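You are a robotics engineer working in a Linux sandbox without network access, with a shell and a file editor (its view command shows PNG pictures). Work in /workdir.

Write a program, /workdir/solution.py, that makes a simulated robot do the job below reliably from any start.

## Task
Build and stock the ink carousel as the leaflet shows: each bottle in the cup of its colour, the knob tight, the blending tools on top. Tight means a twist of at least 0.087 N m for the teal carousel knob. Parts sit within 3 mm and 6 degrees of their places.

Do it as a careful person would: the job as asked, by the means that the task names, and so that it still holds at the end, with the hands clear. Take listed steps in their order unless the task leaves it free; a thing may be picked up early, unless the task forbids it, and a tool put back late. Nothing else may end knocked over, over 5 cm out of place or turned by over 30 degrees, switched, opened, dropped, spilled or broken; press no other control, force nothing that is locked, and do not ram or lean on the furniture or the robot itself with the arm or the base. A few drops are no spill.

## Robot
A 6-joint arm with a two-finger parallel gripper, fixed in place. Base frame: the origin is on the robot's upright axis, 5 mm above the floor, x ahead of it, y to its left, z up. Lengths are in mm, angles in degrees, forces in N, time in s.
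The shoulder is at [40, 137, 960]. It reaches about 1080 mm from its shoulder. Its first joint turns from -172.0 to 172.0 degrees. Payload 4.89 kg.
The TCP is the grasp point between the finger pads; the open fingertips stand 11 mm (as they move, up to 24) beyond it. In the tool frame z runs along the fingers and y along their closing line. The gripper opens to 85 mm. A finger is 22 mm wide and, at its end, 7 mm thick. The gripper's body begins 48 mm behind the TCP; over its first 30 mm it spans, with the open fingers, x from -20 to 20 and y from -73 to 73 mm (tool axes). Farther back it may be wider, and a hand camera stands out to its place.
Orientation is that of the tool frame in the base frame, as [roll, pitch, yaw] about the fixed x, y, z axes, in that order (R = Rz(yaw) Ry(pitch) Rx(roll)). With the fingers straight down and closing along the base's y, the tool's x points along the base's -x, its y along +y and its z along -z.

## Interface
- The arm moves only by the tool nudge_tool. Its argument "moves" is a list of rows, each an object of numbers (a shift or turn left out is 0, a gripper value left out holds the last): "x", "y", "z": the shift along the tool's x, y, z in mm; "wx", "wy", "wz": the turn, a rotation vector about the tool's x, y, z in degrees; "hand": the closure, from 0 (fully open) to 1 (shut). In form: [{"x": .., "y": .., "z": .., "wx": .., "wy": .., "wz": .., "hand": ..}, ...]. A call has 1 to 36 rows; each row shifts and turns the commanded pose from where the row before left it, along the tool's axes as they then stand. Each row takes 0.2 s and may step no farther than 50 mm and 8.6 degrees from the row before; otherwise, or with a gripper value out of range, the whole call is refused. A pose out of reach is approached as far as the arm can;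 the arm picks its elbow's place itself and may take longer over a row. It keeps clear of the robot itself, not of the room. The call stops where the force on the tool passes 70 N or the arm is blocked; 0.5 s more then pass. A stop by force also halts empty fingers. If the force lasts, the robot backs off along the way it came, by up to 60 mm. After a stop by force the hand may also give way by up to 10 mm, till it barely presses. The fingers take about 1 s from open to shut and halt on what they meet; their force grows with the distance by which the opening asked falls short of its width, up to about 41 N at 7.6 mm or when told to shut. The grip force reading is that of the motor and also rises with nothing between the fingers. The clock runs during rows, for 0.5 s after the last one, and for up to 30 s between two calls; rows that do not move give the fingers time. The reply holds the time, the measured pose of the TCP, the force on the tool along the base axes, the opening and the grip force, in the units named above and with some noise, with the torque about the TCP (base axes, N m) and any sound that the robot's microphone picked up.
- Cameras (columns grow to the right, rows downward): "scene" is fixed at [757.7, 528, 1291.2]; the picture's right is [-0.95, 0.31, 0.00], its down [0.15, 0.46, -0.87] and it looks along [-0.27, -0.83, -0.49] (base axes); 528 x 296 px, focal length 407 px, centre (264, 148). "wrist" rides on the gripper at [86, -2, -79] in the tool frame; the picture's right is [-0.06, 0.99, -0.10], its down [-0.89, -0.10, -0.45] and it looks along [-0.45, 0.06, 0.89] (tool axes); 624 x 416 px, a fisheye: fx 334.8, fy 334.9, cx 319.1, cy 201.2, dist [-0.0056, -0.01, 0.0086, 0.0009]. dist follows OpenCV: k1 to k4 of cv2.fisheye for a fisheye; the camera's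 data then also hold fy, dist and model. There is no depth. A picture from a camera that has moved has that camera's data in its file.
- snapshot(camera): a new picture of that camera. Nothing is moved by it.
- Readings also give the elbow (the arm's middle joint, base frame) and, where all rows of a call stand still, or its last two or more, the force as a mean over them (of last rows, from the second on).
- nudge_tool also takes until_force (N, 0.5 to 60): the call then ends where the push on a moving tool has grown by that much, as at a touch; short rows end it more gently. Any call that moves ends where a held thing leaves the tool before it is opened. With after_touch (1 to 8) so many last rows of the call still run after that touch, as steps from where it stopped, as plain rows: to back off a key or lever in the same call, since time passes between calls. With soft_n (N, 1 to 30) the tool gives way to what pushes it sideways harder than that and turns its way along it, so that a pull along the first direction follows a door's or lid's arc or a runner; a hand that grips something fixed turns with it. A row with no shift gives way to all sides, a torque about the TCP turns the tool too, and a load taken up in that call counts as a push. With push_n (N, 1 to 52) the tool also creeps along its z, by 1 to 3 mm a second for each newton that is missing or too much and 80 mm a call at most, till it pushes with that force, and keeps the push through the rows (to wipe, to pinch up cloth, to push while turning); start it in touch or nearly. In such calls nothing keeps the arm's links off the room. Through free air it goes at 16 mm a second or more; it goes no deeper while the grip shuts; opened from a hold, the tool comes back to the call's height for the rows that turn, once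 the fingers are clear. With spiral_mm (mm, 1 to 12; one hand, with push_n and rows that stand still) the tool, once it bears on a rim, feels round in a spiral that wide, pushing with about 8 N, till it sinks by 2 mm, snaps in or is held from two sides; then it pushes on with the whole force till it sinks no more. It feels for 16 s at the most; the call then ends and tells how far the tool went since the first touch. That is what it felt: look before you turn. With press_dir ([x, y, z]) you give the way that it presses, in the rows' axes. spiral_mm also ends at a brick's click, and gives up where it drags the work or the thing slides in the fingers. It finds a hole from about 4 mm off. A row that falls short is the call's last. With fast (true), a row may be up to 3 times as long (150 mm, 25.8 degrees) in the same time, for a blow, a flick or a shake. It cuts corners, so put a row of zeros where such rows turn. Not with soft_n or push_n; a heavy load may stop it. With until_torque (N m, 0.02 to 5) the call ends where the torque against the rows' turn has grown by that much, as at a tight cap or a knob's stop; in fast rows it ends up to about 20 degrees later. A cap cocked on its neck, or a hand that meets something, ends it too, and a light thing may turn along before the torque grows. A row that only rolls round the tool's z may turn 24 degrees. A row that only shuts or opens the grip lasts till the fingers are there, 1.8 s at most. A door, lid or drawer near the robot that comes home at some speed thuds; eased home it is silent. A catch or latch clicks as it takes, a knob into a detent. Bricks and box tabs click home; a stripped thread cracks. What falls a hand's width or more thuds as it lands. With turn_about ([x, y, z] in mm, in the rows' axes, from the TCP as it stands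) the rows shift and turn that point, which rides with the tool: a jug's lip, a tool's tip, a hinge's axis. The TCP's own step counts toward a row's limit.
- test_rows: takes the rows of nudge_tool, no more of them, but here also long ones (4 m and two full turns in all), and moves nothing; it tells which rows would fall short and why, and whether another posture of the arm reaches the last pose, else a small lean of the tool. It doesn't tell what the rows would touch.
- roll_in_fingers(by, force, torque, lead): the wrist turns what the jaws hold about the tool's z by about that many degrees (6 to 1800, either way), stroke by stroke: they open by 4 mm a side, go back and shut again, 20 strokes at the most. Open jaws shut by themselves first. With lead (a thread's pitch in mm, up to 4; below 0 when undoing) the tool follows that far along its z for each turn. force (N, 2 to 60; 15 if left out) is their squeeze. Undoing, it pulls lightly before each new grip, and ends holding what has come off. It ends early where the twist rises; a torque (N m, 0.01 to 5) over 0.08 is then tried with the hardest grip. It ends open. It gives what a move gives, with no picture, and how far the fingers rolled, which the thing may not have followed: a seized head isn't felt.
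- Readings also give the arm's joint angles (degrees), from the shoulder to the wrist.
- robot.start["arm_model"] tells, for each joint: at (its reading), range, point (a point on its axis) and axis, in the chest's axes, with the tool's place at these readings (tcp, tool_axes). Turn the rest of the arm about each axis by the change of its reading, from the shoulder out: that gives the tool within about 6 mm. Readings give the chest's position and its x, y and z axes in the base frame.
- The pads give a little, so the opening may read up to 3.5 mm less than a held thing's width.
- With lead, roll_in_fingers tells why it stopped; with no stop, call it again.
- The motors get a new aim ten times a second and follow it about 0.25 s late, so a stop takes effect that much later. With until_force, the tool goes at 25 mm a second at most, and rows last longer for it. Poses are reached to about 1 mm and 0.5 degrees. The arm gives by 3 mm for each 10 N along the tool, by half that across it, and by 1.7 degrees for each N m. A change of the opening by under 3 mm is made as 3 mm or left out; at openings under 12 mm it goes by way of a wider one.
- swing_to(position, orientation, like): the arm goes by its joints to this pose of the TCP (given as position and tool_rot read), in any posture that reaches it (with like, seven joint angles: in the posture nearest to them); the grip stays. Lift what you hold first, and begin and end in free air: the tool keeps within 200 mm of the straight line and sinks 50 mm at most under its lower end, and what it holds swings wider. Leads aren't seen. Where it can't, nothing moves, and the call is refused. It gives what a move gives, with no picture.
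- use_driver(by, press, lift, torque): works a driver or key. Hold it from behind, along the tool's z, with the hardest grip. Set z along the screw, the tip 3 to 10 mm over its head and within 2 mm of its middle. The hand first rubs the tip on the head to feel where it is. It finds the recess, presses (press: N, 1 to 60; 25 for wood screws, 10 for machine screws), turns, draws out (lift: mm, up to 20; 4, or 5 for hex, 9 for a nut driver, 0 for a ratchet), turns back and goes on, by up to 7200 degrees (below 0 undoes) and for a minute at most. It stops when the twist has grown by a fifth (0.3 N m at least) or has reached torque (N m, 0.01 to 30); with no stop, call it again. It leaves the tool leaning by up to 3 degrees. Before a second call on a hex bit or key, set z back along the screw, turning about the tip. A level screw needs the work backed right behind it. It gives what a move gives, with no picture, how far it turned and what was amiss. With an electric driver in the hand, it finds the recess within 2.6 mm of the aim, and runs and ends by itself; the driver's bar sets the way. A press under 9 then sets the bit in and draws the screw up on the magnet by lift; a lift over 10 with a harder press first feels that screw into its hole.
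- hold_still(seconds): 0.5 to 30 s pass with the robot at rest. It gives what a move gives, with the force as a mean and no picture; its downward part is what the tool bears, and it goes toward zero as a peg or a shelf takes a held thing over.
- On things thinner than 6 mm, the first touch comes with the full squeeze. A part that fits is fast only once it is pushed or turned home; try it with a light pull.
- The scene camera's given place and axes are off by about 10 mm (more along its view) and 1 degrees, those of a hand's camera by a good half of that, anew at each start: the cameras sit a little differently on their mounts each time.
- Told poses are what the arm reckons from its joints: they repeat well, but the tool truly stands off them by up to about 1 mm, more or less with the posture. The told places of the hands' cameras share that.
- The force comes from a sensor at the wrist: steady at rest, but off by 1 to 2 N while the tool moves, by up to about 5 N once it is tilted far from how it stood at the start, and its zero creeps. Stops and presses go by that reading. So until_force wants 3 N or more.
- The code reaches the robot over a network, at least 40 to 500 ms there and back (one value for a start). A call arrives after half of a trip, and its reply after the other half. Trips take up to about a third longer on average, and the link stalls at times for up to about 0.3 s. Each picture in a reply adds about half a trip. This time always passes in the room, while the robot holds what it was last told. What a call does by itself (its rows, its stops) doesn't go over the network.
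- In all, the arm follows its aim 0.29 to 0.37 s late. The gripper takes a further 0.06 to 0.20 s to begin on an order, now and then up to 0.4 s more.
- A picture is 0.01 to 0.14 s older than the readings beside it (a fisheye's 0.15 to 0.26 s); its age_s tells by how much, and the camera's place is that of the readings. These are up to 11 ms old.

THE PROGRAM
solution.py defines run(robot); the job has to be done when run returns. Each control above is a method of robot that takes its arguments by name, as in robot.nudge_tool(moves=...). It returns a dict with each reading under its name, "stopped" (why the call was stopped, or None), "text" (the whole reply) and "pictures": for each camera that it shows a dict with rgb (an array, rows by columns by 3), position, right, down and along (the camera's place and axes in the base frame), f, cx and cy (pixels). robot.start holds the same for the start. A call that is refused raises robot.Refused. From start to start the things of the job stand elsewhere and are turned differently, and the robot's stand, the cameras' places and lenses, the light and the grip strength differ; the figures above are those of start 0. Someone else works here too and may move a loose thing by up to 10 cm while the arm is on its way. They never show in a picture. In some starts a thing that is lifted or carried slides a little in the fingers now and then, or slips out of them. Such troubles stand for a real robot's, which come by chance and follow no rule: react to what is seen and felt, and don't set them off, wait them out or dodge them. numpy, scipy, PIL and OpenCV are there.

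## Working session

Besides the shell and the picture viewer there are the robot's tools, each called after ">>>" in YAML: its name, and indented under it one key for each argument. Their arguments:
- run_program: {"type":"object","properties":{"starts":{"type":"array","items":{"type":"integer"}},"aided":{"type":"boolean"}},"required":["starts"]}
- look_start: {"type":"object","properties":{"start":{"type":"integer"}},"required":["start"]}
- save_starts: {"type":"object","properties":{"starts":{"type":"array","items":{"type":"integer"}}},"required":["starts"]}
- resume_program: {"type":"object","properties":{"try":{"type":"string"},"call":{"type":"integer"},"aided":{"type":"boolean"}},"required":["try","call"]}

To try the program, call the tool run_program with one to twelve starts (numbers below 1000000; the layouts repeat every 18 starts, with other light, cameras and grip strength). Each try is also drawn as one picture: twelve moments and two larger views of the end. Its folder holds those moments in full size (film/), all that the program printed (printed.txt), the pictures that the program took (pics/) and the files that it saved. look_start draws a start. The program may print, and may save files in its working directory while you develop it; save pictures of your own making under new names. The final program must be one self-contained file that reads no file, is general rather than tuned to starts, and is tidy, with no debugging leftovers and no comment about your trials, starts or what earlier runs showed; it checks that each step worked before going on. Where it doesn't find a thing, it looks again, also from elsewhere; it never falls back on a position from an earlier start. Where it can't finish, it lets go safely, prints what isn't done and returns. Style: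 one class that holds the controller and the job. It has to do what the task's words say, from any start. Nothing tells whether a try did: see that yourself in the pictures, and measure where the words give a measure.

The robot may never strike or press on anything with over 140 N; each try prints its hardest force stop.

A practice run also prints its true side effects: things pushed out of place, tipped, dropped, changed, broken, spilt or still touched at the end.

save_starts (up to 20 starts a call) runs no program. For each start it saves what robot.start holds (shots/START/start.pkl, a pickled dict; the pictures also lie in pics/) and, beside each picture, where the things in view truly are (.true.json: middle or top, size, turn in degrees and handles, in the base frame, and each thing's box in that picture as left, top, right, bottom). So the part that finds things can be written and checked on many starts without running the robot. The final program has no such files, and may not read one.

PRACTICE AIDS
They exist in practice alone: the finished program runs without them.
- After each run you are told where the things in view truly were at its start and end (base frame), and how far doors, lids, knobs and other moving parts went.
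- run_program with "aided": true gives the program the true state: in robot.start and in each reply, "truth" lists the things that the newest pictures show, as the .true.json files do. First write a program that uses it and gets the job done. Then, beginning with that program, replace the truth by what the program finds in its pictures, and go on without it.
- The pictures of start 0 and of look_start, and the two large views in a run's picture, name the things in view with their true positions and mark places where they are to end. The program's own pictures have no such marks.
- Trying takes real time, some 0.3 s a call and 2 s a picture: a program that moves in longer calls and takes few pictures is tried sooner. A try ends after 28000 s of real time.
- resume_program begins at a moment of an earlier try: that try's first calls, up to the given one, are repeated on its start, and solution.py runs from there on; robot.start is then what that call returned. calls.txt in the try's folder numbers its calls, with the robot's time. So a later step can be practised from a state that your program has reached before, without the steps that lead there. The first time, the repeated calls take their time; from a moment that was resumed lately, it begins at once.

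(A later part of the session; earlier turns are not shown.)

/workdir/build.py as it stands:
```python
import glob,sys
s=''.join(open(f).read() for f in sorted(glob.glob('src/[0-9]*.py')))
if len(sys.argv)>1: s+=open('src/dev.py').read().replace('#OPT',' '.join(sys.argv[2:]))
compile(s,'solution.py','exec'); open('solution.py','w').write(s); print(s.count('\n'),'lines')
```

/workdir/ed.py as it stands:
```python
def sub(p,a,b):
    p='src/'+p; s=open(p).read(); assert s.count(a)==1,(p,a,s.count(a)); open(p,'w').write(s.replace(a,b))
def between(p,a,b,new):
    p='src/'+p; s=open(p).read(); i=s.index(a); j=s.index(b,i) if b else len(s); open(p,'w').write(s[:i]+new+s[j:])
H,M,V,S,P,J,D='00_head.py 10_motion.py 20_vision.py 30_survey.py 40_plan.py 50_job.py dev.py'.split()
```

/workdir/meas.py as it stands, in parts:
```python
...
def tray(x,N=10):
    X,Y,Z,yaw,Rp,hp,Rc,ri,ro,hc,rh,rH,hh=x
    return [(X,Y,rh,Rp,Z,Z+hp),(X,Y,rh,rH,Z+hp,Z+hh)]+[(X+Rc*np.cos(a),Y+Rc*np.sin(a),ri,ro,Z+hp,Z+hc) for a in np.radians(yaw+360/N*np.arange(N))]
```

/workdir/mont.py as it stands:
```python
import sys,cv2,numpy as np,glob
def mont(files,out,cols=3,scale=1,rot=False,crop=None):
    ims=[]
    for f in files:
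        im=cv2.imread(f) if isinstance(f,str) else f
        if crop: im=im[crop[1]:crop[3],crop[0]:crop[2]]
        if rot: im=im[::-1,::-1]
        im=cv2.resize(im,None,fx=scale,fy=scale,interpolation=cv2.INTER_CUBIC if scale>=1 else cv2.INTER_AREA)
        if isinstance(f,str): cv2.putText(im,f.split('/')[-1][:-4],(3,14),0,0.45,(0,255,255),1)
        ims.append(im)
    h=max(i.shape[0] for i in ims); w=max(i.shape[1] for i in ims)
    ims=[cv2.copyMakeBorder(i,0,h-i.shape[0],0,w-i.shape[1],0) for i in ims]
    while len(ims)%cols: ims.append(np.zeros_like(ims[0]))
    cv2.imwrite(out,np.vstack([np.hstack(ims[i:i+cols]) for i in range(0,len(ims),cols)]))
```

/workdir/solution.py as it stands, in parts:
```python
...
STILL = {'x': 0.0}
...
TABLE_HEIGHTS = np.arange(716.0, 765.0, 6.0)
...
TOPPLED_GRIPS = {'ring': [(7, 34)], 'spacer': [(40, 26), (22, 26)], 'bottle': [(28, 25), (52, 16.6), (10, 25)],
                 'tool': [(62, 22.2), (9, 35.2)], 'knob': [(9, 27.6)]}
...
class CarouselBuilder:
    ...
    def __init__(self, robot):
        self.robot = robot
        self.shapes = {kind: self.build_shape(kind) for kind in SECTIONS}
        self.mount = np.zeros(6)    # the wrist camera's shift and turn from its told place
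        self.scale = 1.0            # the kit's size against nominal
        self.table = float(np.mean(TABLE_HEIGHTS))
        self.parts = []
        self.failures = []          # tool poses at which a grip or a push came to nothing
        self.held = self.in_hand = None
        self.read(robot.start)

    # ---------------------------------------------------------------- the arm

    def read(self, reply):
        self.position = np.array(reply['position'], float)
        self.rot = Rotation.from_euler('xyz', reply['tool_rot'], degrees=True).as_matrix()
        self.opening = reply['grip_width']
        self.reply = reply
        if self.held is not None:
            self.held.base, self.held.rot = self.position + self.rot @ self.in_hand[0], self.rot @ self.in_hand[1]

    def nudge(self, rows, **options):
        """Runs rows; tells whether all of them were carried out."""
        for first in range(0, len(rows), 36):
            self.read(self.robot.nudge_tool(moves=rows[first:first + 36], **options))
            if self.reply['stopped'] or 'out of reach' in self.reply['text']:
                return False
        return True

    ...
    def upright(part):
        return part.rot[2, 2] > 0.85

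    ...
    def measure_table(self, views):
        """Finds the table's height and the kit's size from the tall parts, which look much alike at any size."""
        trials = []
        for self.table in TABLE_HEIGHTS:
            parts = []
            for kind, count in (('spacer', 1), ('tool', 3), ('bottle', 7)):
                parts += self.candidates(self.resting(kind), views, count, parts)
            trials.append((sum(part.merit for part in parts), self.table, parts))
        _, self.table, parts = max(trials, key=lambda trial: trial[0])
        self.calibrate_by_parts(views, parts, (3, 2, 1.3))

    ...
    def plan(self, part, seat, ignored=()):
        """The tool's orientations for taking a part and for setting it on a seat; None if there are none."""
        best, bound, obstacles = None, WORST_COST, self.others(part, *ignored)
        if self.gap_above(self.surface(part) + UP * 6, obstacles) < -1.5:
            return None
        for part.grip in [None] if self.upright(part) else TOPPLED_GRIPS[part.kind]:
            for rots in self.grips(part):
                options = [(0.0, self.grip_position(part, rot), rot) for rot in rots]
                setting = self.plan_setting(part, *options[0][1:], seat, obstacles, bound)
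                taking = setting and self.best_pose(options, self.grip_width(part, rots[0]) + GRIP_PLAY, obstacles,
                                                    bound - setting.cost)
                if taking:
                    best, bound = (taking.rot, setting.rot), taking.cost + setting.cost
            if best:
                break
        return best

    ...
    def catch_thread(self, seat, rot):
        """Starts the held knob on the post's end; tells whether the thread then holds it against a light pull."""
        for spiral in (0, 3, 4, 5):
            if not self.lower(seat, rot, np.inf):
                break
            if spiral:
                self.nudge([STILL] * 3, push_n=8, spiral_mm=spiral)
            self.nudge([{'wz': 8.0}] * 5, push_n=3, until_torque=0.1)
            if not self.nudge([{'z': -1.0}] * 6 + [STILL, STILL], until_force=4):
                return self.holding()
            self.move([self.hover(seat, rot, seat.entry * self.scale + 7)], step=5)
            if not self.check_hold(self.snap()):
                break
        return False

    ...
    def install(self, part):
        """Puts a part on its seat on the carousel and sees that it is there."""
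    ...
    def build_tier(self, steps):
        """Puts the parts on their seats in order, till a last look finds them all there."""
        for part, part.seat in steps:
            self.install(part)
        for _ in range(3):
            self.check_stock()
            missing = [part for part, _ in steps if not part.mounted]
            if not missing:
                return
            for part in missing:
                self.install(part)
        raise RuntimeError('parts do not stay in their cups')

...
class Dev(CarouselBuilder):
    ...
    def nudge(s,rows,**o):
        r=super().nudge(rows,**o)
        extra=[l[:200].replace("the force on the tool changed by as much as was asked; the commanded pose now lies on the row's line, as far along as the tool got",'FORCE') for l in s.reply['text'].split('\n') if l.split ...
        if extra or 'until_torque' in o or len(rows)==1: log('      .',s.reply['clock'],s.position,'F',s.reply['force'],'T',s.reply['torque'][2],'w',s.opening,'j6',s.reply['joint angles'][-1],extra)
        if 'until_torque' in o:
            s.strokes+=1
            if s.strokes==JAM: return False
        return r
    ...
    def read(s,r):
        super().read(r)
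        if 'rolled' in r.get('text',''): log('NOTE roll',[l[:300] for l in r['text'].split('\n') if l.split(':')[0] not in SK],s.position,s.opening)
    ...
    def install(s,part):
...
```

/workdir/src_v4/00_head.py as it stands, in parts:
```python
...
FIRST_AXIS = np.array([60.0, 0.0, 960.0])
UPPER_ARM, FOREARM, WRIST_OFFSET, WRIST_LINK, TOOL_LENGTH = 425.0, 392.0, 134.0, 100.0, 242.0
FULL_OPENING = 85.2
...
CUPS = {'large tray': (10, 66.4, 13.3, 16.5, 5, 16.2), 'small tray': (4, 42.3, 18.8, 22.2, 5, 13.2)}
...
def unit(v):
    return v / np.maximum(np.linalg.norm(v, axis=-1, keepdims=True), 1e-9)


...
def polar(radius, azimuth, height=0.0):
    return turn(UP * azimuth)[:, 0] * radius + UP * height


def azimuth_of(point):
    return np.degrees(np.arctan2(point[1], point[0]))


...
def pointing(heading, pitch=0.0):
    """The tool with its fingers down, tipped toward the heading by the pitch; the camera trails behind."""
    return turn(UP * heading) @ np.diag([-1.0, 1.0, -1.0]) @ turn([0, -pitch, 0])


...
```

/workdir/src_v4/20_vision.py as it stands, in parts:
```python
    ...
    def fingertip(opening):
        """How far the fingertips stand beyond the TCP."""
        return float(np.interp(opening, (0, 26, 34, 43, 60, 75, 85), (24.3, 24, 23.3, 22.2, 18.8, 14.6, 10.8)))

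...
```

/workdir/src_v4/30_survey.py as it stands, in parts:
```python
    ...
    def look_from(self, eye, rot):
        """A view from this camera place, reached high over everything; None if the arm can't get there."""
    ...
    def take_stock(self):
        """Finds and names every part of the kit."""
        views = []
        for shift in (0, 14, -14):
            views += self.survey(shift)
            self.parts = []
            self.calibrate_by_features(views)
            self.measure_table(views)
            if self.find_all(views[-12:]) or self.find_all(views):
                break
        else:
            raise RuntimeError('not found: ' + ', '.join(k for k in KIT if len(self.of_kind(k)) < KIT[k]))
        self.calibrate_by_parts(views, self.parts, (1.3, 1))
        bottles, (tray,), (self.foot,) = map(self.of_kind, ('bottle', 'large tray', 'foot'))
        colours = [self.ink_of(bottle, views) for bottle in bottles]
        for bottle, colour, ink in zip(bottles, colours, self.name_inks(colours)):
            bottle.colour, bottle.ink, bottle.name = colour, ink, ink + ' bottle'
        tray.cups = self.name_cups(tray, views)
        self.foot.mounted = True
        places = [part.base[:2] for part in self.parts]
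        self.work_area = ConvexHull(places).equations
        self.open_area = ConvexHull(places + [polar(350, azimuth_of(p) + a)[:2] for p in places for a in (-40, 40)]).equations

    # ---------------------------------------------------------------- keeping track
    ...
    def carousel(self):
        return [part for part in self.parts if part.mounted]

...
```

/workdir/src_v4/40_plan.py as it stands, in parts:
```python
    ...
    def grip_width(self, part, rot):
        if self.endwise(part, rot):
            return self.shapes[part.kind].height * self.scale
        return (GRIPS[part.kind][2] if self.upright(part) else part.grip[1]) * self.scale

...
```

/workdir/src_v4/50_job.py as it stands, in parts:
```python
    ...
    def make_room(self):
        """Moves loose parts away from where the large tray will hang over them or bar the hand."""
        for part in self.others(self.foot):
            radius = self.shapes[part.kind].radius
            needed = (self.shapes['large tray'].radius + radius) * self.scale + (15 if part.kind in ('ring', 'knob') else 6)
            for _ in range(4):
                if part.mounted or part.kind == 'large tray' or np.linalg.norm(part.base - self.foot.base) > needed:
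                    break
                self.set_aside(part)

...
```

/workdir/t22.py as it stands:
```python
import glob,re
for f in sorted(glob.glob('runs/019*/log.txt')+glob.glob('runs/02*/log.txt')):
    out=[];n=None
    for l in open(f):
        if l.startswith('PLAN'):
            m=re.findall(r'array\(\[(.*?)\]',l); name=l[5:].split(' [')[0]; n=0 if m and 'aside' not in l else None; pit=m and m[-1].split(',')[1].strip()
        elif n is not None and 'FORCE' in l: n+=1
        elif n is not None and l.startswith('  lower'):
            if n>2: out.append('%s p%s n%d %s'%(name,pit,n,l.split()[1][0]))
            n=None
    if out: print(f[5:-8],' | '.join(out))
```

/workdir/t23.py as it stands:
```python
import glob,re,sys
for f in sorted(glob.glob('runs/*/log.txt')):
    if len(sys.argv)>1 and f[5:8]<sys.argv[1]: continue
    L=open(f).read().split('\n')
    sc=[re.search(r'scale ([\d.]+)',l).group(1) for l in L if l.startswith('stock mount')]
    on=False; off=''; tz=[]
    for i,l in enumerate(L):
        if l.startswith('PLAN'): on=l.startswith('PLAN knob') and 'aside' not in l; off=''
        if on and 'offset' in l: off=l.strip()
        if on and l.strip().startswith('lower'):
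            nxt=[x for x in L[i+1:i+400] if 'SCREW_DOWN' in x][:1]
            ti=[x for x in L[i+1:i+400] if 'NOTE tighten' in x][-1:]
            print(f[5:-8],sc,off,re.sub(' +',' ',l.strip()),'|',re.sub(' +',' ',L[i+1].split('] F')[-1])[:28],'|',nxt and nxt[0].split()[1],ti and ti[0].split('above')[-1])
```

```bash
cd /workdir && python - <<'E'
from ed import *
sub(J,'''        for spiral in (0, 3, 4, 5):
''','''        pull = [{'z': -1.0}] * 5 + [STILL, STILL]
        for spiral in (0, 3, 4, 5):
''')
sub(J,'''            if not self.nudge([{'z': -1.0}] * 6 + [STILL, STILL], until_force=4):
''','''            # Easing off the push may stop the first pull by itself.
            if not (self.nudge(pull, until_force=4) or self.nudge(pull, until_force=3.5)):
''')
sub(J,'''        for part, part.seat in steps:
            self.install(part)''','''        for part, seat in steps:
            part.seat = seat
            self.install(part)''')
sub(S,'''        for self.table in TABLE_HEIGHTS:
            parts = []
''','''        for height in TABLE_HEIGHTS:
            self.table, parts = height, []
''')
sub(S,"for part in parts), self.table, parts))","for part in parts), height, parts))")
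sub(P,'''        for part.grip in [None] if self.upright(part) else TOPPLED_GRIPS[part.kind]:
''','''        for grip in [None] if self.upright(part) else TOPPLED_GRIPS[part.kind]:
            part.grip = grip
''')
sub(M,'''        self.parts = []
        self.failures = []          # tool poses at which a grip or a push came to nothing
        self.held = self.in_hand = None
''','''        self.parts = []
        self.foot = None
        self.work_area = None       # half planes round the stretch of table that the parts stood on
        self.open_area = None       # the same, with the room between there and the robot
        self.carousel_view = None   # the latest look at the carousel from above
        self.failures = []          # tool poses at which a grip or a push came to nothing
        self.held = None            # the part in the hand
        self.in_hand = None         # its pose in the tool frame
        self.gripped = None         # its width and looks when the fingers shut on it
''')
E
python build.py; awk 'length>120{print FILENAME": "FNR": "$0}' src/[0-9]*.py; python -m pyflakes solution.py 2>&1 | head; python - <<'E'
import re
s=open('/workdir/solution.py').read()
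for n in re.findall(r'def (\w+)',s)+re.findall(r'^([A-Z_]+) =',s,re.M):
    if len(re.findall(r'\b'+n+r'\b',s))<2: print('unused',n)
E
```

```text
1639 lines
src/10_motion.py: 53:         elbow = FIRST_AXIS + unit(span) * ahead + np.cross(unit(span), side) * np.sqrt(max(UPPER_ARM ** 2 - ahead ** 2, 0))
src/10_motion.py: 75:                 row = np.r_[(state[:3] - position) @ rot, Rotation.from_matrix(rot.T @ next_rot).as_rotvec(degrees=True)]
src/30_survey.py: 27:                 view = self.look_from(polar(radius, azimuth + retreat, self.table + 415), pointing(heading + retreat, pitch))
src/30_survey.py: 127:         self.open_area = ConvexHull(places + [polar(350, azimuth_of(p) + a)[:2] for p in places for a in (-40, 40)]).equations
src/30_survey.py: 247:         return max((part for part in self.carousel() if part.kind in CUPS), key=lambda tray: tray.base[2], default=self.foot)
src/40_plan.py: 32:         return point - rot @ [np.sign(slope[0]) * (from_side - 11), 0, self.fingertip(self.grip_width(part, rot)) - from_tip]
src/40_plan.py: 40:         sides = (0, 180) + (90, 270) * bool(self.shapes[part.kind].height * self.scale < FULL_OPENING - 5 and abs(axis[2]) < 0.2)
src/40_plan.py: 105:                     clear = sorted(clear + [(cost + 2.5 * max(10 - gap, 0), position, rot)], key=lambda option: option[0])
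src/40_plan.py: 158:         room = np.linalg.norm((spots - self.foot.base)[:, :2], axis=1) - self.shapes['large tray'].radius * self.scale - 30
src/50_job.py: 323:             needed = (self.shapes['large tray'].radius + radius) * self.scale + (15 if part.kind in ('ring', 'knob') else 6)
python3.13: No module named pyflakes
unused __init__
```

```bash
cd /workdir && python - <<'E'
from ed import *
sub(M,'''        elbow = FIRST_AXIS + unit(span) * ahead + np.cross(unit(span), side) * np.sqrt(max(UPPER_ARM ** 2 - ahead ** 2, 0))
''','''        above = np.sqrt(max(UPPER_ARM ** 2 - ahead ** 2, 0))
        elbow = FIRST_AXIS + unit(span) * ahead + np.cross(unit(span), side) * above
''')
sub(M,'''                row = np.r_[(state[:3] - position) @ rot, Rotation.from_matrix(rot.T @ next_rot).as_rotvec(degrees=True)]
''','''                turning = Rotation.from_matrix(rot.T @ next_rot).as_rotvec(degrees=True)
                row = np.r_[(state[:3] - position) @ rot, turning]
''')
sub(S,'''                view = self.look_from(polar(radius, azimuth + retreat, self.table + 415), pointing(heading + retreat, pitch))
''','''                view = self.look_from(polar(radius, azimuth + retreat, self.table + 415),
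                                      pointing(heading + retreat, pitch))
''')
sub(S,'''        self.work_area = ConvexHull(places).equations
        self.open_area = ConvexHull(places + [polar(350, azimuth_of(p) + a)[:2] for p in places for a in (-40, 40)]).equations
''','''        by_robot = [polar(350, azimuth_of(place) + angle)[:2] for place in places for angle in (-40, 40)]
        self.work_area = ConvexHull(places).equations
        self.open_area = ConvexHull(places + by_robot).equations
''')
sub(S,'''        return max((part for part in self.carousel() if part.kind in CUPS), key=lambda tray: tray.base[2], default=self.foot)
''','''        trays = [part for part in self.carousel() if part.kind in CUPS]
        return max(trays, key=lambda tray: tray.base[2], default=self.foot)
''')
sub(P,'''        return point - rot @ [np.sign(slope[0]) * (from_side - 11), 0, self.fingertip(self.grip_width(part, rot)) - from_tip]
''','''        tip = self.fingertip(self.grip_width(part, rot))
        return point - rot @ [np.sign(slope[0]) * (from_side - 11), 0, tip - from_tip]
''')
sub(P,'''        sides = (0, 180) + (90, 270) * bool(self.shapes[part.kind].height * self.scale < FULL_OPENING - 5 and abs(axis[2]) < 0.2)
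''','''        by_ends = self.shapes[part.kind].height * self.scale < FULL_OPENING - 5 and abs(axis[2]) < 0.2
        sides = (0, 180, 90, 270) if by_ends else (0, 180)
''')
sub(P,'''                    clear = sorted(clear + [(cost + 2.5 * max(10 - gap, 0), position, rot)], key=lambda option: option[0])
''','''                    clear.append((cost + 2.5 * max(10 - gap, 0), position, rot))
                    clear.sort(key=lambda option: option[0])
''')
sub(P,'''        room = np.linalg.norm((spots - self.foot.base)[:, :2], axis=1) - self.shapes['large tray'].radius * self.scale - 30
''','''        kept_free = self.shapes['large tray'].radius * self.scale + 30
        room = np.linalg.norm((spots - self.foot.base)[:, :2], axis=1) - kept_free
''')
sub(J,'''            radius = self.shapes[part.kind].radius
            needed = (self.shapes['large tray'].radius + radius) * self.scale + (15 if part.kind in ('ring', 'knob') else 6)
''','''            margin = 15 if part.kind in ('ring', 'knob') else 6
            needed = (self.shapes['large tray'].radius + self.shapes[part.kind].radius) * self.scale + margin
''')
E
python build.py dev; python -c "import solution"; cat rep.py ends.py
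```

```text
1753 lines
import sys,re,glob
run=sys.argv[1]
for d in sorted(glob.glob('runs/%s_start*'%run),key=lambda d:int(d.split('start')[1])):
    if len(sys.argv)>2 and d.split('start')[1] not in sys.argv[2:]: continue
    print('==',d)
    try: L=open(d+'/log.txt').read().split('\n')
    except Exception: print('no log',open(d+'/printed.txt').read()[-500:]); continue
    name=''
    for i,l in enumerate(L):
        if l.startswith('PLAN'): name=l[5:].split('[')[0]
        show=any(k in l for k in ('stock','LOST','FOUND','TAKE','BRING','SET_ASIDE','SEATED','SCREW_DOWN False','lower False','left the tool','aside','None','blocked','thud','NOTE'))
        m=re.search(r'err \[(.*?)\] tilt (\d+)',l)
        if m and 'hold' in l:
            e=list(map(float,m.group(1).split()))
            show|=(2.6<max(map(abs,e))<40 or int(m.group(2))>2)
        if l.startswith('FAILED'): print('\n'.join(x[:150] for x in L[i:] if x.strip() and '~~' not in x and '^^' not in x)[-330:]); break
        if show: print(name,'|',re.sub(' +',' ',l.strip().replace('array','').replace('; the commanded pose is now the measured one',''))[:170])
import sys,glob,cv2,numpy as np
from mont import mont
ims=[]
for d in sorted(glob.glob('runs/%s_start*'%sys.argv[1])):
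    F=sorted(glob.glob(d+'/pics/*wrist*.png'),key=lambda f:int(f.split('/')[-1].split('_')[0]))
    for f in (F[-3],F[-1]):
        im=cv2.imread(f)[20:310,170:470].copy(); cv2.putText(im,d.split('start')[1],(3,18),0,.6,(0,0,255),2); ims.append(im)
mont(ims,'v/a.png',6)
```

>>> run_program:
  starts: [109,110,111,112,113,114,115,116,117]

```text
start 109: the program ran to its end; ended at 1490 s after 724 calls; force stops 0; side effects: none; picture: runs/028_start109/film.png
truly, at the start (base frame, mm): carousel foot middle [511.0, -488.0, 832.0], turned -131.0 degrees; large carousel tray middle [145.0, -703.0, 766.0], turned -114.0 degrees; black spacer tube middle [224.0, -802.0, 778.0], turned 14.0 degrees; small carousel tray middle [281.0, -596.0, 762.0], turned -110.0 degrees; brass glide ring middle [536.0, -164.0, 752.0], turned -30.0 degrees; brass glide ring middle [456.0, -312.0, 752.0], turned -137.0 degrees; sealed red ink bottle middle [648.0, -66.0, 783.0], turned 2.0 degrees; sealed orange ink bottle middle [716.0, -444.0, 783.0], turned -66.0 degrees; sealed yellow ink bottle middle [546.0, -221.0, 783.0], turned 167.0 degrees; sealed green ink bottle middle [483.0, -256.0, 783.0], turned -179.0 degrees; sealed teal ink bottle middle [598.0, -280.0, 783.0], turned 25.0 degrees; sealed blue ink bottle middle [318.0, -765.0, 783.0], turned 147.0 degrees; sealed purple ink bottle middle [638.0, -562.0, 783.0], turned 39.0 degrees; sealed pink ink bottle middle [369.0, -381.0, 783.0], turned 44.0 degrees; sealed brown ink bottle middle [286.0, -805.0, 783.0], turned 146.0 degrees; sealed grey ink bottle middle [752.0, -66.0, 783.0], turned 66.0 degrees
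truly, at the end (base frame, mm): carousel foot middle [511.0, -489.0, 832.0], turned -131.0 degrees; large carousel tray middle [512.0, -488.0, 790.0], turned -88.0 degrees; black spacer tube middle [511.0, -489.0, 837.0], turned 42.0 degrees; small carousel tray middle [511.0, -489.0, 890.0], turned -91.0 degrees; sealed red ink bottle middle [448.0, -491.0, 812.0], turned -33.0 degrees; sealed orange ink bottle middle [462.0, -528.0, 812.0], turned -33.0 degrees; sealed yellow ink bottle middle [494.0, -550.0, 812.0], turned 58.0 degrees; sealed green ink bottle middle [534.0, -548.0, 812.0], turned 121.0 degrees; sealed teal ink bottle middle [565.0, -523.0, 812.0], turned -6.0 degrees; sealed purple ink bottle middle [561.0, -449.0, 812.0], turned 80.0 degrees; sealed pink ink bottle middle [529.0, -427.0, 812.0], turned 55.0 degrees; sealed brown ink bottle middle [489.0, -428.0, 812.0], turned -130.0 degrees; sealed grey ink bottle middle [458.0, -453.0, 812.0], turned 5.0 degrees; wooden blending tool middle [483.0, -460.0, 918.0], turned 87.0 degrees; wooden blending tool middle [541.0, -461.0, 918.0], turned 85.0 degrees; wooden blending tool middle [482.0, -517.0, 918.0], turned 177.0 degrees
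The knob is tight at 0.48 N m.
The carousel is built and stocked.

start 110: the program ran to its end; ended at 1284 s after 743 calls; force stops 0; side effects: none; picture: runs/028_start110/film.png
truly, at the start (base frame, mm): carousel foot middle [353.0, -559.0, 826.0], turned -132.0 degrees; large carousel tray middle [-10.0, -736.0, 761.0], turned -121.0 degrees; black spacer tube middle [451.0, -683.0, 774.0], turned 48.0 degrees; small carousel tray middle [156.0, -701.0, 757.0], turned -50.0 degrees; brass glide ring middle [390.0, -402.0, 748.0], turned 53.0 degrees; brass glide ring middle [499.0, -457.0, 748.0], turned 134.0 degrees; sealed red ink bottle middle [441.0, -342.0, 778.0], turned -12.0 degrees; sealed orange ink bottle middle [166.0, -507.0, 778.0], turned 152.0 degrees; sealed yellow ink bottle middle [147.0, -867.0, 778.0], turned 42.0 degrees; sealed green ink bottle middle [672.0, -281.0, 778.0], turned 22.0 degrees; sealed teal ink bottle middle [605.0, -500.0, 778.0], turned 22.0 degrees; sealed blue ink bottle middle [664.0, -466.0, 778.0], turned -142.0 degrees; sealed purple ink bottle middle [635.0, -640.0, 778.0], turned -78.0 degrees; sealed pink ink bottle middle [475.0, -529.0, 778.0], turned 96.0 degrees; sealed brown ink bottle middle [351.0, -771.0, 778.0], turned -142.0 degrees; sealed grey ink bottle middle [-11.0, -879.0, 778.0], turned 151.0 degrees
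truly, at the end (base frame, mm): carousel foot middle [352.0, -560.0, 826.0], turned -129.0 degrees; large carousel tray middle [352.0, -560.0, 785.0], turned -82.0 degrees; black spacer tube middle [352.0, -560.0, 831.0], turned 51.0 degrees; small carousel tray middle [352.0, -560.0, 882.0], turned -29.0 degrees; sealed red ink bottle middle [291.0, -568.0, 807.0], turned -3.0 degrees; sealed orange ink bottle middle [307.0, -603.0, 807.0], turned -128.0 degrees; sealed yellow ink bottle middle [342.0, -621.0, 807.0], turned -1.0 degrees; sealed green ink bottle middle [380.0, -616.0, 807.0], turned -43.0 degrees; sealed teal ink bottle middle [408.0, -590.0, 807.0], turned 11.0 degrees; sealed blue ink bottle middle [414.0, -551.0, 807.0], turned -144.0 degrees; sealed purple ink bottle middle [397.0, -517.0, 807.0], turned -32.0 degrees; sealed pink ink bottle middle [364.0, -498.0, 807.0], turned 96.0 degrees; sealed brown ink bottle middle [325.0, -503.0, 807.0], turned 162.0 degrees; sealed grey ink bottle middle [298.0, -530.0, 807.0], turned 178.0 degrees; wooden blending tool middle [342.0, -522.0, 910.0], turned 108.0 degrees; wooden blending tool middle [392.0, -549.0, 910.0], turned -11.0 degrees
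The knob is tight at 0.45 N m.
The carousel is built and stocked.

start 111: the program ran to its end; ended at 1607 s after 769 calls; force stops 0; side effects: none; picture: runs/028_start111/film.png
truly, at the start (base frame, mm): carousel foot middle [209.0, -607.0, 831.0], turned -151.0 degrees; large carousel tray middle [-16.0, -639.0, 765.0], turned -151.0 degrees; black spacer tube middle [392.0, -680.0, 777.0], turned 3.0 degrees; small carousel tray middle [-165.0, -736.0, 761.0], turned 137.0 degrees; brass glide ring middle [342.0, -345.0, 752.0], turned -60.0 degrees; brass glide ring middle [561.0, -494.0, 752.0], turned -61.0 degrees; sealed red ink bottle middle [365.0, -593.0, 782.0], turned -65.0 degrees; sealed orange ink bottle middle [37.0, -787.0, 782.0], turned -166.0 degrees; sealed yellow ink bottle middle [69.0, -952.0, 782.0], turned 167.0 degrees; sealed green ink bottle middle [274.0, -695.0, 782.0], turned 36.0 degrees; sealed teal ink bottle middle [250.0, -742.0, 782.0], turned -40.0 degrees; sealed blue ink bottle middle [484.0, -312.0, 782.0], turned -75.0 degrees; sealed purple ink bottle middle [104.0, -477.0, 782.0], turned -163.0 degrees; sealed pink ink bottle middle [146.0, -780.0, 782.0], turned 61.0 degrees; sealed brown ink bottle middle [373.0, -409.0, 782.0], turned 145.0 degrees; sealed grey ink bottle middle [193.0, -408.0, 782.0], turned -14.0 degrees
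truly, at the end (base frame, mm): carousel foot middle [209.0, -607.0, 831.0], turned -151.0 degrees; large carousel tray middle [210.0, -607.0, 789.0], turned -125.0 degrees; black spacer tube middle [209.0, -607.0, 836.0], turned -15.0 degrees; small carousel tray middle [209.0, -607.0, 888.0], turned -134.0 degrees; sealed red ink bottle middle [157.0, -571.0, 811.0], turned -73.0 degrees; sealed orange ink bottle middle [146.0, -608.0, 811.0], turned -121.0 degrees; sealed yellow ink bottle middle [158.0, -645.0, 811.0], turned -130.0 degrees; sealed green ink bottle middle [190.0, -668.0, 811.0], turned -25.0 degrees; sealed teal ink bottle middle [230.0, -668.0, 811.0], turned -59.0 degrees; sealed blue ink bottle middle [261.0, -644.0, 811.0], turned -107.0 degrees; sealed purple ink bottle middle [272.0, -607.0, 811.0], turned -117.0 degrees; sealed pink ink bottle middle [260.0, -570.0, 811.0], turned 62.0 degrees; sealed brown ink bottle middle [229.0, -546.0, 811.0], turned 173.0 degrees; sealed grey ink bottle middle [189.0, -547.0, 811.0], turned -32.0 degrees; wooden blending tool middle [209.0, -567.0, 916.0], turned -81.0 degrees; wooden blending tool middle [169.0, -608.0, 916.0], turned -16.0 degrees
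The knob is tight at 0.23 N m.
The carousel is built and stocked.

start 112: the program ran to its end; ended at 1375 s after 745 calls; force stops 0; side effects: none; picture: runs/028_start112/film.png
truly, at the start (base frame, mm): carousel foot middle [563.0, -390.0, 833.0], turned -135.0 degrees; large carousel tray middle [388.0, -548.0, 766.0], turned -98.0 degrees; black spacer tube middle [515.0, -678.0, 779.0], turned 137.0 degrees; small carousel tray middle [198.0, -672.0, 762.0], turned -56.0 degrees; brass glide ring middle [688.0, -179.0, 752.0], turned -87.0 degrees; brass glide ring middle [470.0, -315.0, 752.0], turned -112.0 degrees; sealed red ink bottle middle [340.0, -677.0, 784.0], turned -81.0 degrees; sealed orange ink bottle middle [569.0, -172.0, 784.0], turned -114.0 degrees; sealed yellow ink bottle middle [606.0, -590.0, 784.0], turned 63.0 degrees; sealed green ink bottle middle [659.0, -230.0, 784.0], turned 86.0 degrees; sealed teal ink bottle middle [751.0, -103.0, 784.0], turned -46.0 degrees; sealed blue ink bottle middle [434.0, -679.0, 784.0], turned 88.0 degrees; sealed purple ink bottle middle [695.0, -381.0, 784.0], turned 104.0 degrees; sealed pink ink bottle middle [665.0, -311.0, 784.0], turned 52.0 degrees; sealed grey ink bottle middle [529.0, -626.0, 784.0], turned -153.0 degrees; wooden blending tool middle [527.0, -271.0, 785.0], turned 28.0 degrees
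truly, at the end (base frame, mm): carousel foot middle [564.0, -389.0, 833.0], turned -137.0 degrees; large carousel tray middle [564.0, -389.0, 790.0], turned -72.0 degrees; black spacer tube middle [564.0, -389.0, 839.0], turned 144.0 degrees; small carousel tray middle [564.0, -389.0, 893.0], turned -16.0 degrees; sealed red ink bottle middle [502.0, -409.0, 813.0], turned -35.0 degrees; sealed orange ink bottle middle [526.0, -441.0, 813.0], turned -76.0 degrees; sealed yellow ink bottle middle [564.0, -454.0, 813.0], turned -9.0 degrees; sealed teal ink bottle middle [626.0, -408.0, 813.0], turned -80.0 degrees; sealed purple ink bottle middle [602.0, -336.0, 813.0], turned 149.0 degrees; sealed pink ink bottle middle [565.0, -323.0, 813.0], turned 42.0 degrees; sealed brown ink bottle middle [526.0, -336.0, 813.0], turned -149.0 degrees; sealed grey ink bottle middle [503.0, -369.0, 813.0], turned -143.0 degrees; wooden blending tool middle [527.0, -409.0, 921.0], turned 22.0 degrees; wooden blending tool middle [543.0, -353.0, 921.0], turned 53.0 degrees; wooden blending tool middle [584.0, -425.0, 921.0], turned -158.0 degrees; wooden blending tool middle [600.0, -368.0, 921.0], turned 142.0 degrees
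The knob is tight at 0.35 N m.
The carousel is built and stocked.

start 113: the program ran to its end; ended at 1749 s after 848 calls; force stops 0; side effects: none; picture: runs/028_start113/film.png
truly, at the start (base frame, mm): carousel foot middle [503.0, -434.0, 825.0], turned -150.0 degrees; large carousel tray middle [127.0, -687.0, 759.0], turned -152.0 degrees; black spacer tube middle [383.0, -327.0, 772.0], turned -52.0 degrees; small carousel tray middle [280.0, -633.0, 755.0], turned -141.0 degrees; brass glide ring middle [795.0, -244.0, 746.0], turned -94.0 degrees; brass glide ring middle [353.0, -387.0, 746.0], turned -73.0 degrees; sealed red ink bottle middle [169.0, -849.0, 777.0], turned 50.0 degrees; sealed orange ink bottle middle [485.0, -289.0, 777.0], turned 18.0 degrees; sealed yellow ink bottle middle [724.0, -425.0, 777.0], turned 149.0 degrees; sealed green ink bottle middle [456.0, -651.0, 777.0], turned 62.0 degrees; sealed teal ink bottle middle [638.0, -553.0, 777.0], turned -148.0 degrees; sealed blue ink bottle middle [598.0, -406.0, 777.0], turned -36.0 degrees; sealed purple ink bottle middle [590.0, -319.0, 777.0], turned 158.0 degrees; sealed pink ink bottle middle [685.0, -289.0, 777.0], turned -68.0 degrees; sealed brown ink bottle middle [728.0, -308.0, 777.0], turned -112.0 degrees; sealed grey ink bottle middle [450.0, -706.0, 777.0], turned 32.0 degrees
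truly, at the end (base frame, mm): carousel foot middle [504.0, -434.0, 825.0], turned -150.0 degrees; large carousel tray middle [504.0, -435.0, 783.0], turned -110.0 degrees; black spacer tube middle [504.0, -434.0, 831.0], turned 1.0 degrees; small carousel tray middle [503.0, -434.0, 884.0], turned -113.0 degrees; sealed red ink bottle middle [444.0, -412.0, 806.0], turned 74.0 degrees; sealed orange ink bottle middle [442.0, -453.0, 806.0], turned 25.0 degrees; sealed yellow ink bottle middle [465.0, -485.0, 806.0], turned -168.0 degrees; sealed green ink bottle middle [502.0, -499.0, 806.0], turned 7.0 degrees; sealed teal ink bottle middle [540.0, -489.0, 806.0], turned 175.0 degrees; sealed blue ink bottle middle [564.0, -457.0, 806.0], turned -42.0 degrees; sealed purple ink bottle middle [565.0, -417.0, 806.0], turned 167.0 degrees; sealed pink ink bottle middle [543.0, -385.0, 806.0], turned -106.0 degrees; sealed brown ink bottle middle [506.0, -370.0, 806.0], turned -93.0 degrees; sealed grey ink bottle middle [467.0, -382.0, 806.0], turned 13.0 degrees; wooden blending tool middle [465.0, -450.0, 912.0], turned 153.0 degrees; wooden blending tool middle [519.0, -471.0, 912.0], turned -60.0 degrees
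The knob is tight at 0.43 N m.
The carousel is built and stocked.

start 114: the program ran to its end; ended at 1429 s after 777 calls; force stops 0; side effects: none; picture: runs/028_start114/film.png
truly, at the start (base frame, mm): carousel foot middle [555.0, -466.0, 818.0], turned -117.0 degrees; large carousel tray middle [352.0, -565.0, 751.0], turned -94.0 degrees; black spacer tube middle [386.0, -391.0, 764.0], turned -97.0 degrees; small carousel tray middle [286.0, -755.0, 747.0], turned -24.0 degrees; brass glide ring middle [650.0, -523.0, 738.0], turned -135.0 degrees; brass glide ring middle [574.0, -200.0, 738.0], turned 34.0 degrees; sealed red ink bottle middle [642.0, -158.0, 769.0], turned 3.0 degrees; sealed orange ink bottle middle [600.0, -360.0, 769.0], turned 140.0 degrees; sealed yellow ink bottle middle [495.0, -698.0, 769.0], turned 47.0 degrees; sealed green ink bottle middle [844.0, -317.0, 769.0], turned 52.0 degrees; sealed teal ink bottle middle [665.0, -344.0, 769.0], turned 95.0 degrees; sealed blue ink bottle middle [903.0, -370.0, 769.0], turned -8.0 degrees; sealed purple ink bottle middle [454.0, -348.0, 769.0], turned 49.0 degrees; sealed pink ink bottle middle [456.0, -711.0, 769.0], turned 133.0 degrees; sealed brown ink bottle middle [408.0, -882.0, 769.0], turned 55.0 degrees; sealed grey ink bottle middle [609.0, -566.0, 769.0], turned -91.0 degrees
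truly, at the end (base frame, mm): carousel foot middle [556.0, -467.0, 818.0], turned -117.0 degrees; large carousel tray middle [556.0, -467.0, 776.0], turned -94.0 degrees; black spacer tube middle [556.0, -468.0, 823.0], turned -87.0 degrees; small carousel tray middle [556.0, -468.0, 876.0], turned 4.0 degrees; sealed red ink bottle middle [492.0, -462.0, 798.0], turned -30.0 degrees; sealed orange ink bottle middle [502.0, -500.0, 798.0], turned 180.0 degrees; sealed yellow ink bottle middle [532.0, -527.0, 798.0], turned 122.0 degrees; sealed teal ink bottle middle [605.0, -509.0, 798.0], turned 63.0 degrees; sealed purple ink bottle middle [610.0, -434.0, 798.0], turned 82.0 degrees; sealed pink ink bottle middle [580.0, -408.0, 798.0], turned 102.0 degrees; sealed brown ink bottle middle [541.0, -405.0, 798.0], turned 130.0 degrees; sealed grey ink bottle middle [507.0, -425.0, 798.0], turned -123.0 degrees; wooden blending tool middle [530.0, -499.0, 904.0], turned 96.0 degrees; wooden blending tool middle [583.0, -437.0, 904.0], turned 69.0 degrees; wooden blending tool middle [525.0, -442.0, 904.0], turned -113.0 degrees; wooden blending tool middle [588.0, -494.0, 904.0], turned 98.0 degrees
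The knob is tight at 0.27 N m.
The carousel is built and stocked.

start 115: the program ran to its end; ended at 1664 s after 798 calls; force stops 0; side effects: none; picture: runs/028_start115/film.png
truly, at the start (base frame, mm): carousel foot middle [375.0, -582.0, 830.0], turned -134.0 degrees; large carousel tray middle [11.0, -774.0, 764.0], turned -128.0 degrees; black spacer tube middle [414.0, -673.0, 777.0], turned 161.0 degrees; small carousel tray middle [162.0, -625.0, 760.0], turned -128.0 degrees; brass glide ring middle [584.0, -439.0, 751.0], turned 154.0 degrees; brass glide ring middle [281.0, -436.0, 751.0], turned -119.0 degrees; sealed red ink bottle middle [187.0, -928.0, 782.0], turned -64.0 degrees; sealed orange ink bottle middle [643.0, -567.0, 782.0], turned 67.0 degrees; sealed yellow ink bottle middle [611.0, -602.0, 782.0], turned 26.0 degrees; sealed green ink bottle middle [580.0, -313.0, 782.0], turned 119.0 degrees; sealed teal ink bottle middle [469.0, -459.0, 782.0], turned 57.0 degrees; sealed blue ink bottle middle [790.0, -317.0, 782.0], turned -64.0 degrees; sealed purple ink bottle middle [571.0, -365.0, 782.0], turned 101.0 degrees; sealed pink ink bottle middle [313.0, -512.0, 782.0], turned 174.0 degrees; sealed brown ink bottle middle [360.0, -717.0, 782.0], turned 61.0 degrees; sealed grey ink bottle middle [687.0, -500.0, 782.0], turned -59.0 degrees
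truly, at the end (base frame, mm): carousel foot middle [432.0, -552.0, 830.0], turned -135.0 degrees; large carousel tray middle [432.0, -552.0, 788.0], turned -91.0 degrees; black spacer tube middle [432.0, -552.0, 836.0], turned 70.0 degrees; small carousel tray middle [432.0, -552.0, 888.0], turned -111.0 degrees; sealed red ink bottle middle [368.0, -552.0, 811.0], turned -47.0 degrees; sealed orange ink bottle middle [380.0, -589.0, 811.0], turned 102.0 degrees; sealed yellow ink bottle middle [412.0, -612.0, 811.0], turned -65.0 degrees; sealed green ink bottle middle [451.0, -613.0, 811.0], turned 56.0 degrees; sealed teal ink bottle middle [483.0, -590.0, 811.0], turned 47.0 degrees; sealed blue ink bottle middle [495.0, -552.0, 811.0], turned -75.0 degrees; sealed purple ink bottle middle [483.0, -515.0, 811.0], turned 128.0 degrees; sealed pink ink bottle middle [451.0, -491.0, 811.0], turned -168.0 degrees; sealed brown ink bottle middle [413.0, -492.0, 811.0], turned 140.0 degrees; sealed grey ink bottle middle [380.0, -514.0, 811.0], turned -87.0 degrees; wooden blending tool middle [396.0, -569.0, 916.0], turned -143.0 degrees; wooden blending tool middle [449.0, -590.0, 916.0], turned 161.0 degrees
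The knob is tight at 0.36 N m.
The carousel is built and stocked.

start 116: the program ran to its end; ended at 1323 s after 704 calls; force stops 0; side effects: none; picture: runs/028_start116/film.png
truly, at the start (base frame, mm): carousel foot middle [636.0, -437.0, 819.0], turned -134.0 degrees; large carousel tray middle [343.0, -672.0, 751.0], turned -91.0 degrees; black spacer tube middle [403.0, -784.0, 764.0], turned -48.0 degrees; small carousel tray middle [481.0, -575.0, 747.0], turned -130.0 degrees; brass glide ring middle [789.0, -39.0, 738.0], turned -16.0 degrees; brass glide ring middle [913.0, -163.0, 738.0], turned -108.0 degrees; sealed red ink bottle middle [749.0, -284.0, 769.0], turned 121.0 degrees; sealed orange ink bottle middle [639.0, -60.0, 769.0], turned -165.0 degrees; sealed yellow ink bottle middle [599.0, -78.0, 769.0], turned 25.0 degrees; sealed green ink bottle middle [902.0, -223.0, 769.0], turned -24.0 degrees; sealed teal ink bottle middle [570.0, -690.0, 769.0], turned 39.0 degrees; sealed blue ink bottle middle [825.0, -377.0, 769.0], turned 166.0 degrees; sealed purple ink bottle middle [685.0, 15.0, 769.0], turned -45.0 degrees; sealed pink ink bottle middle [772.0, -324.0, 769.0], turned -135.0 degrees; sealed brown ink bottle middle [527.0, -895.0, 769.0], turned 96.0 degrees; sealed grey ink bottle middle [679.0, -176.0, 769.0], turned 65.0 degrees
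truly, at the end (base frame, mm): carousel foot middle [637.0, -438.0, 819.0], turned -141.0 degrees; large carousel tray middle [638.0, -438.0, 776.0], turned -67.0 degrees; black spacer tube middle [637.0, -438.0, 825.0], turned -32.0 degrees; small carousel tray middle [638.0, -438.0, 878.0], turned -114.0 degrees; sealed red ink bottle middle [578.0, -463.0, 799.0], turned 128.0 degrees; sealed orange ink bottle middle [604.0, -494.0, 799.0], turned -140.0 degrees; sealed yellow ink bottle middle [644.0, -503.0, 799.0], turned -76.0 degrees; sealed green ink bottle middle [681.0, -487.0, 799.0], turned -81.0 degrees; sealed teal ink bottle middle [702.0, -453.0, 799.0], turned 45.0 degrees; sealed blue ink bottle middle [698.0, -413.0, 799.0], turned 170.0 degrees; sealed purple ink bottle middle [672.0, -381.0, 799.0], turned -31.0 degrees; sealed pink ink bottle middle [632.0, -373.0, 799.0], turned -159.0 degrees; sealed brown ink bottle middle [596.0, -388.0, 799.0], turned 31.0 degrees; sealed grey ink bottle middle [575.0, -423.0, 799.0], turned 43.0 degrees; wooden blending tool middle [624.0, -399.0, 907.0], turned 4.0 degrees; wooden blending tool middle [677.0, -423.0, 907.0], turned 100.0 degrees
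The knob is tight at 0.28 N m.
The carousel is built and stocked.

start 117: the program ran to its end; ended at 1328 s after 770 calls; force stops 0; side effects: none; picture: runs/028_start117/film.png
truly, at the start (base frame, mm): carousel foot middle [354.0, -672.0, 828.0], turned -131.0 degrees; large carousel tray middle [174.0, -743.0, 763.0], turned -118.0 degrees; black spacer tube middle [247.0, -842.0, 775.0], turned -96.0 degrees; small carousel tray middle [36.0, -863.0, 759.0], turned 124.0 degrees; brass glide ring middle [584.0, -255.0, 750.0], turned 156.0 degrees; brass glide ring middle [558.0, -440.0, 750.0], turned -43.0 degrees; sealed red ink bottle middle [372.0, -902.0, 780.0], turned -65.0 degrees; sealed orange ink bottle middle [102.0, -982.0, 780.0], turned -98.0 degrees; sealed yellow ink bottle middle [177.0, -910.0, 780.0], turned 38.0 degrees; sealed green ink bottle middle [292.0, -802.0, 780.0], turned -27.0 degrees; sealed teal ink bottle middle [565.0, -384.0, 780.0], turned -122.0 degrees; sealed blue ink bottle middle [371.0, -798.0, 780.0], turned 158.0 degrees; sealed purple ink bottle middle [205.0, -979.0, 780.0], turned -117.0 degrees; sealed pink ink bottle middle [668.0, -543.0, 780.0], turned 52.0 degrees; sealed brown ink bottle middle [719.0, -430.0, 780.0], turned 36.0 degrees; sealed grey ink bottle middle [570.0, -509.0, 780.0], turned 5.0 degrees
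truly, at the end (base frame, mm): carousel foot middle [354.0, -674.0, 828.0], turned -130.0 degrees; large carousel tray middle [354.0, -675.0, 787.0], turned -112.0 degrees; black spacer tube middle [354.0, -674.0, 834.0], turned -87.0 degrees; small carousel tray middle [355.0, -675.0, 886.0], turned 143.0 degrees; sealed red ink bottle middle [296.0, -652.0, 809.0], turned -60.0 degrees; sealed orange ink bottle middle [294.0, -691.0, 809.0], turned -73.0 degrees; sealed yellow ink bottle middle [315.0, -723.0, 809.0], turned 108.0 degrees; sealed green ink bottle middle [351.0, -738.0, 809.0], turned -77.0 degrees; sealed teal ink bottle middle [387.0, -728.0, 809.0], turned -170.0 degrees; sealed blue ink bottle middle [413.0, -699.0, 809.0], turned 163.0 degrees; sealed purple ink bottle middle [415.0, -660.0, 809.0], turned -102.0 degrees; sealed pink ink bottle middle [395.0, -627.0, 809.0], turned 29.0 degrees; sealed brown ink bottle middle [359.0, -612.0, 809.0], turned 56.0 degrees; sealed grey ink bottle middle [321.0, -622.0, 809.0], turned -34.0 degrees; wooden blending tool middle [350.0, -635.0, 913.0], turned -172.0 degrees; wooden blending tool middle [315.0, -680.0, 913.0], turned 166.0 degrees
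The knob is tight at 0.24 N m.
The carousel is built and stocked.
```

```bash
cd /workdir; cp -r src src_v5; python rep.py 028 | grep -v "stock" | cut -c1-150; python t23.py 028; python t22.py | grep 028; python ends.py 028
```

```text
== runs/028_start109
spacer  | . 805.4 [ 320.4 -687.8 1003.2] F [-1.5, -0.9, -0.6] T 0.1 w 18.1 j6 0.8 ['heard: thud', 'stopped in row 13: the held thing left the tool']
spacer  | LOST [('spacer', '')] pic 89
spacer  | FOUND spacer [ 289.2 -786.5 748.2] [0. 0. 1.] 0.85 pic 92
knob  | NOTE tighten 0.48 0.48 above 0.7
== runs/028_start110
yellow bottle  | hold True w 15.1 sup 0.25 288 pic 59 NOTE slid [ 0.7 0. -2.2]
knob  | NOTE tighten 0.45 0.45 above -0.6
tool  | hold True w 21.1 sup 0.26 461 pic 122 NOTE slid [ 0.3 0.3 -5.9]
== runs/028_start111
ring  | TAKE False pic 92
ring  | LOST [('ring', '')] pic 94
ring  | FOUND ring [ 512.1 -530.7 747.4] [0. 0. 1.] 0.88 pic 97
knob  | NOTE tighten 0.23 0.23 above -0.2
== runs/028_start112
ring  | . 103.6 [ 465. -310.6 931.4] F [1.0, -1.7, 1.5] T 0.03 w 26.7 j6 -9.0 ['heard: thud', 'stopped in row 6: the held thing left the tool']
ring  | LOST [('ring', '')] pic 17
ring  | FOUND ring [ 465. -319.6 747.4] [0. 0. 1.] 0.88 pic 20
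large tray  | FIND_CAROUSEL None pic 35
ring  | . 823.0 [ 689.8 -178.7 903.2] F [-0.3, -0.7, -0.2] T -0.01 w 26.7 j6 -0.5 ['stopped in row 5: the held thing left the tool']
ring  | LOST [('ring', '')] pic 107
ring  | FOUND ring [ 693.3 -167.6 747.4] [0. 0. 1.] 0.85 pic 110
knob  | NOTE tighten 0.35 0.35 above 1.4
== runs/028_start113
blue bottle  | PLAN blue bottle [ 597.5 -406.3 741.1] r723 -> [ 653.3 -206. 741.1] aside [([-45., 0.]), ([-27., 0.])] 0.1s pic 21 t 166.5
blue bottle  | SET_ASIDE True pic 24
brown bottle  | hold True w 15.6 sup 0.46 310 pic 89 NOTE slid [ 0.3 -0.1 -2.9]
spacer  | . 887.1 [ 442.3 -374.4 995.9] F [0.0, 0.0, 3.0] T -0.01 w 18.4 j6 4.4 ['heard: thud', 'stopped in row 11: the held thing left the tool']
spacer  | LOST [('spacer', '')] pic 95
spacer  | FOUND spacer [ 172. -477.1 753.7] [ 0.5 -0.9 0. ] 0.84 pic 116
knob  | NOTE tighten 0.43000000000000005 0.43 above -0.3
== runs/028_start114
ring  | FOUND grey bottle [ 609.6 -566.7 732.9] [0. 0. 1.] 0.55 pic 22
large tray  | FIND_CAROUSEL None pic 31
large tray  | FOUND grey bottle [ 609.6 -566.8 732.9] [0. 0. 1.] 0.58 pic 36
pink bottle  | FOUND grey bottle [ 609.5 -566.9 732.9] [0. 0. 1.] 0.61 pic 45
purple bottle  | FOUND grey bottle [ 609.5 -566.6 732.9] [0. 0. 1.] 0.61 pic 54
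blue bottle  | FOUND grey bottle [ 609.6 -566.7 732.9] [0. 0. 1.] 0.60 pic 63
teal bottle  | FOUND grey bottle [ 609.6 -566.7 732.9] [0. 0. 1.] 0.61 pic 72
yellow bottle  | FOUND grey bottle [ 609.6 -566.6 732.9] [0. 0. 1.] 0.56 pic 87
knob  | NOTE tighten 0.27 0.27 above 1.7
== runs/028_start115
 | FIND_CAROUSEL None pic 15
teal bottle  | PLAN teal bottle [ 469.7 -459.2 747.5] r657 -> [ 664.3 -399.2 747.5] aside [([-63., 0.]), ([-45., 0.])] 0.1s pic 25 t 180.0
teal bottle  | SET_ASIDE True pic 28
large tray  | hold True w 24.4 sup 0.07 6293 pic 32 NOTE slid [-0.1 0.3 -3. ]
ring  | . 962.4 [ 584.7 -438.4 907.7] F [0.3, -0.3, -0.8] T -0.01 w 23.7 j6 2.8 ['stopped in row 5: the held thing left the tool']
ring  | LOST [('ring', '')] pic 105
ring  | FOUND ring [ 585.8 -438.4 747.5] [0. 0. 1.] 0.85 pic 108
knob  | NOTE tighten 0.36 0.36 above -0.1
== runs/028_start116
yellow bottle  | hold True w 16.0 sup 0.25 265 pic 58 NOTE slid [ 0.4 0.2 -5.7]
knob  | NOTE tighten 0.28 0.28 above 0.7
== runs/028_start117
small tray  | TAKE False pic 102
small tray  | LOST [('small tray', '')] pic 104
small tray  | FOUND small tray [ 91.1 -888.3 743.7] [0. 0. 1.] 0.80 pic 107
knob  | NOTE tighten 0.24000000000000002 0.24 above 0.8
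028_start109 ['0.9702']  lower True [-0.5 -0.6 8.4] |  [-3.9, -2.0, 2.4] T 0.02 w  | True  0.7
028_start110 ['0.9433']  lower True [-0.5 -0.5 9.3] |  [-3.6, -0.6, 2.7] T 0.02 w  | True  -0.6
028_start111 ['0.9608']  lower True [-0.9 -0.2 9.4] |  [-3.4, 0.2, 2.9] T 0.01 w 2 | True  -0.2
028_start112 ['0.9853']  lower True [-0.4 -0.1 8.6] |  [-4.6, -1.2, 2.7] T 0.0 w 2 | True  1.4
028_start113 ['0.9721']  lower True [ 0.2 -0.1 10.2] |  [-0.2, -0.3, 1.7] T 0.04 w  | True  -0.3
028_start114 ['0.9695']  lower True [-0.3 -1.3 7.7] |  [-4.6, -2.6, 3.3] T 0.03 w  | True  1.7
028_start115 ['0.9607']  lower True [ 0.4 -0.5 9.9] |  [-2.9, -0.7, 2.1] T 0.02 w  | True  -0.1
028_start116 ['0.9853']  lower True [-0.7 -0.5 8.6] |  [-2.5, -4.5, 2.2] T 0.05 w  | True  0.7
028_start117 ['0.9536']  lower True [-0.8 -0.4 8.3] |  [-2.4, 0.5, 4.4] T 0.02 w 2 | True  0.8
028_start110 ring p-37. n9 T | large tray p-37. n8 T
028_start111 large tray p-37. n4 T
028_start113 large tray p-37. n7 T | ring p0. n4 T | small tray p0. n3 T | tool p0. n3 T
028_start114 large tray p-37. n5 T | spacer p-27. n4 T | small tray p0. n4 T
028_start117 ring p-37. n4 T
```

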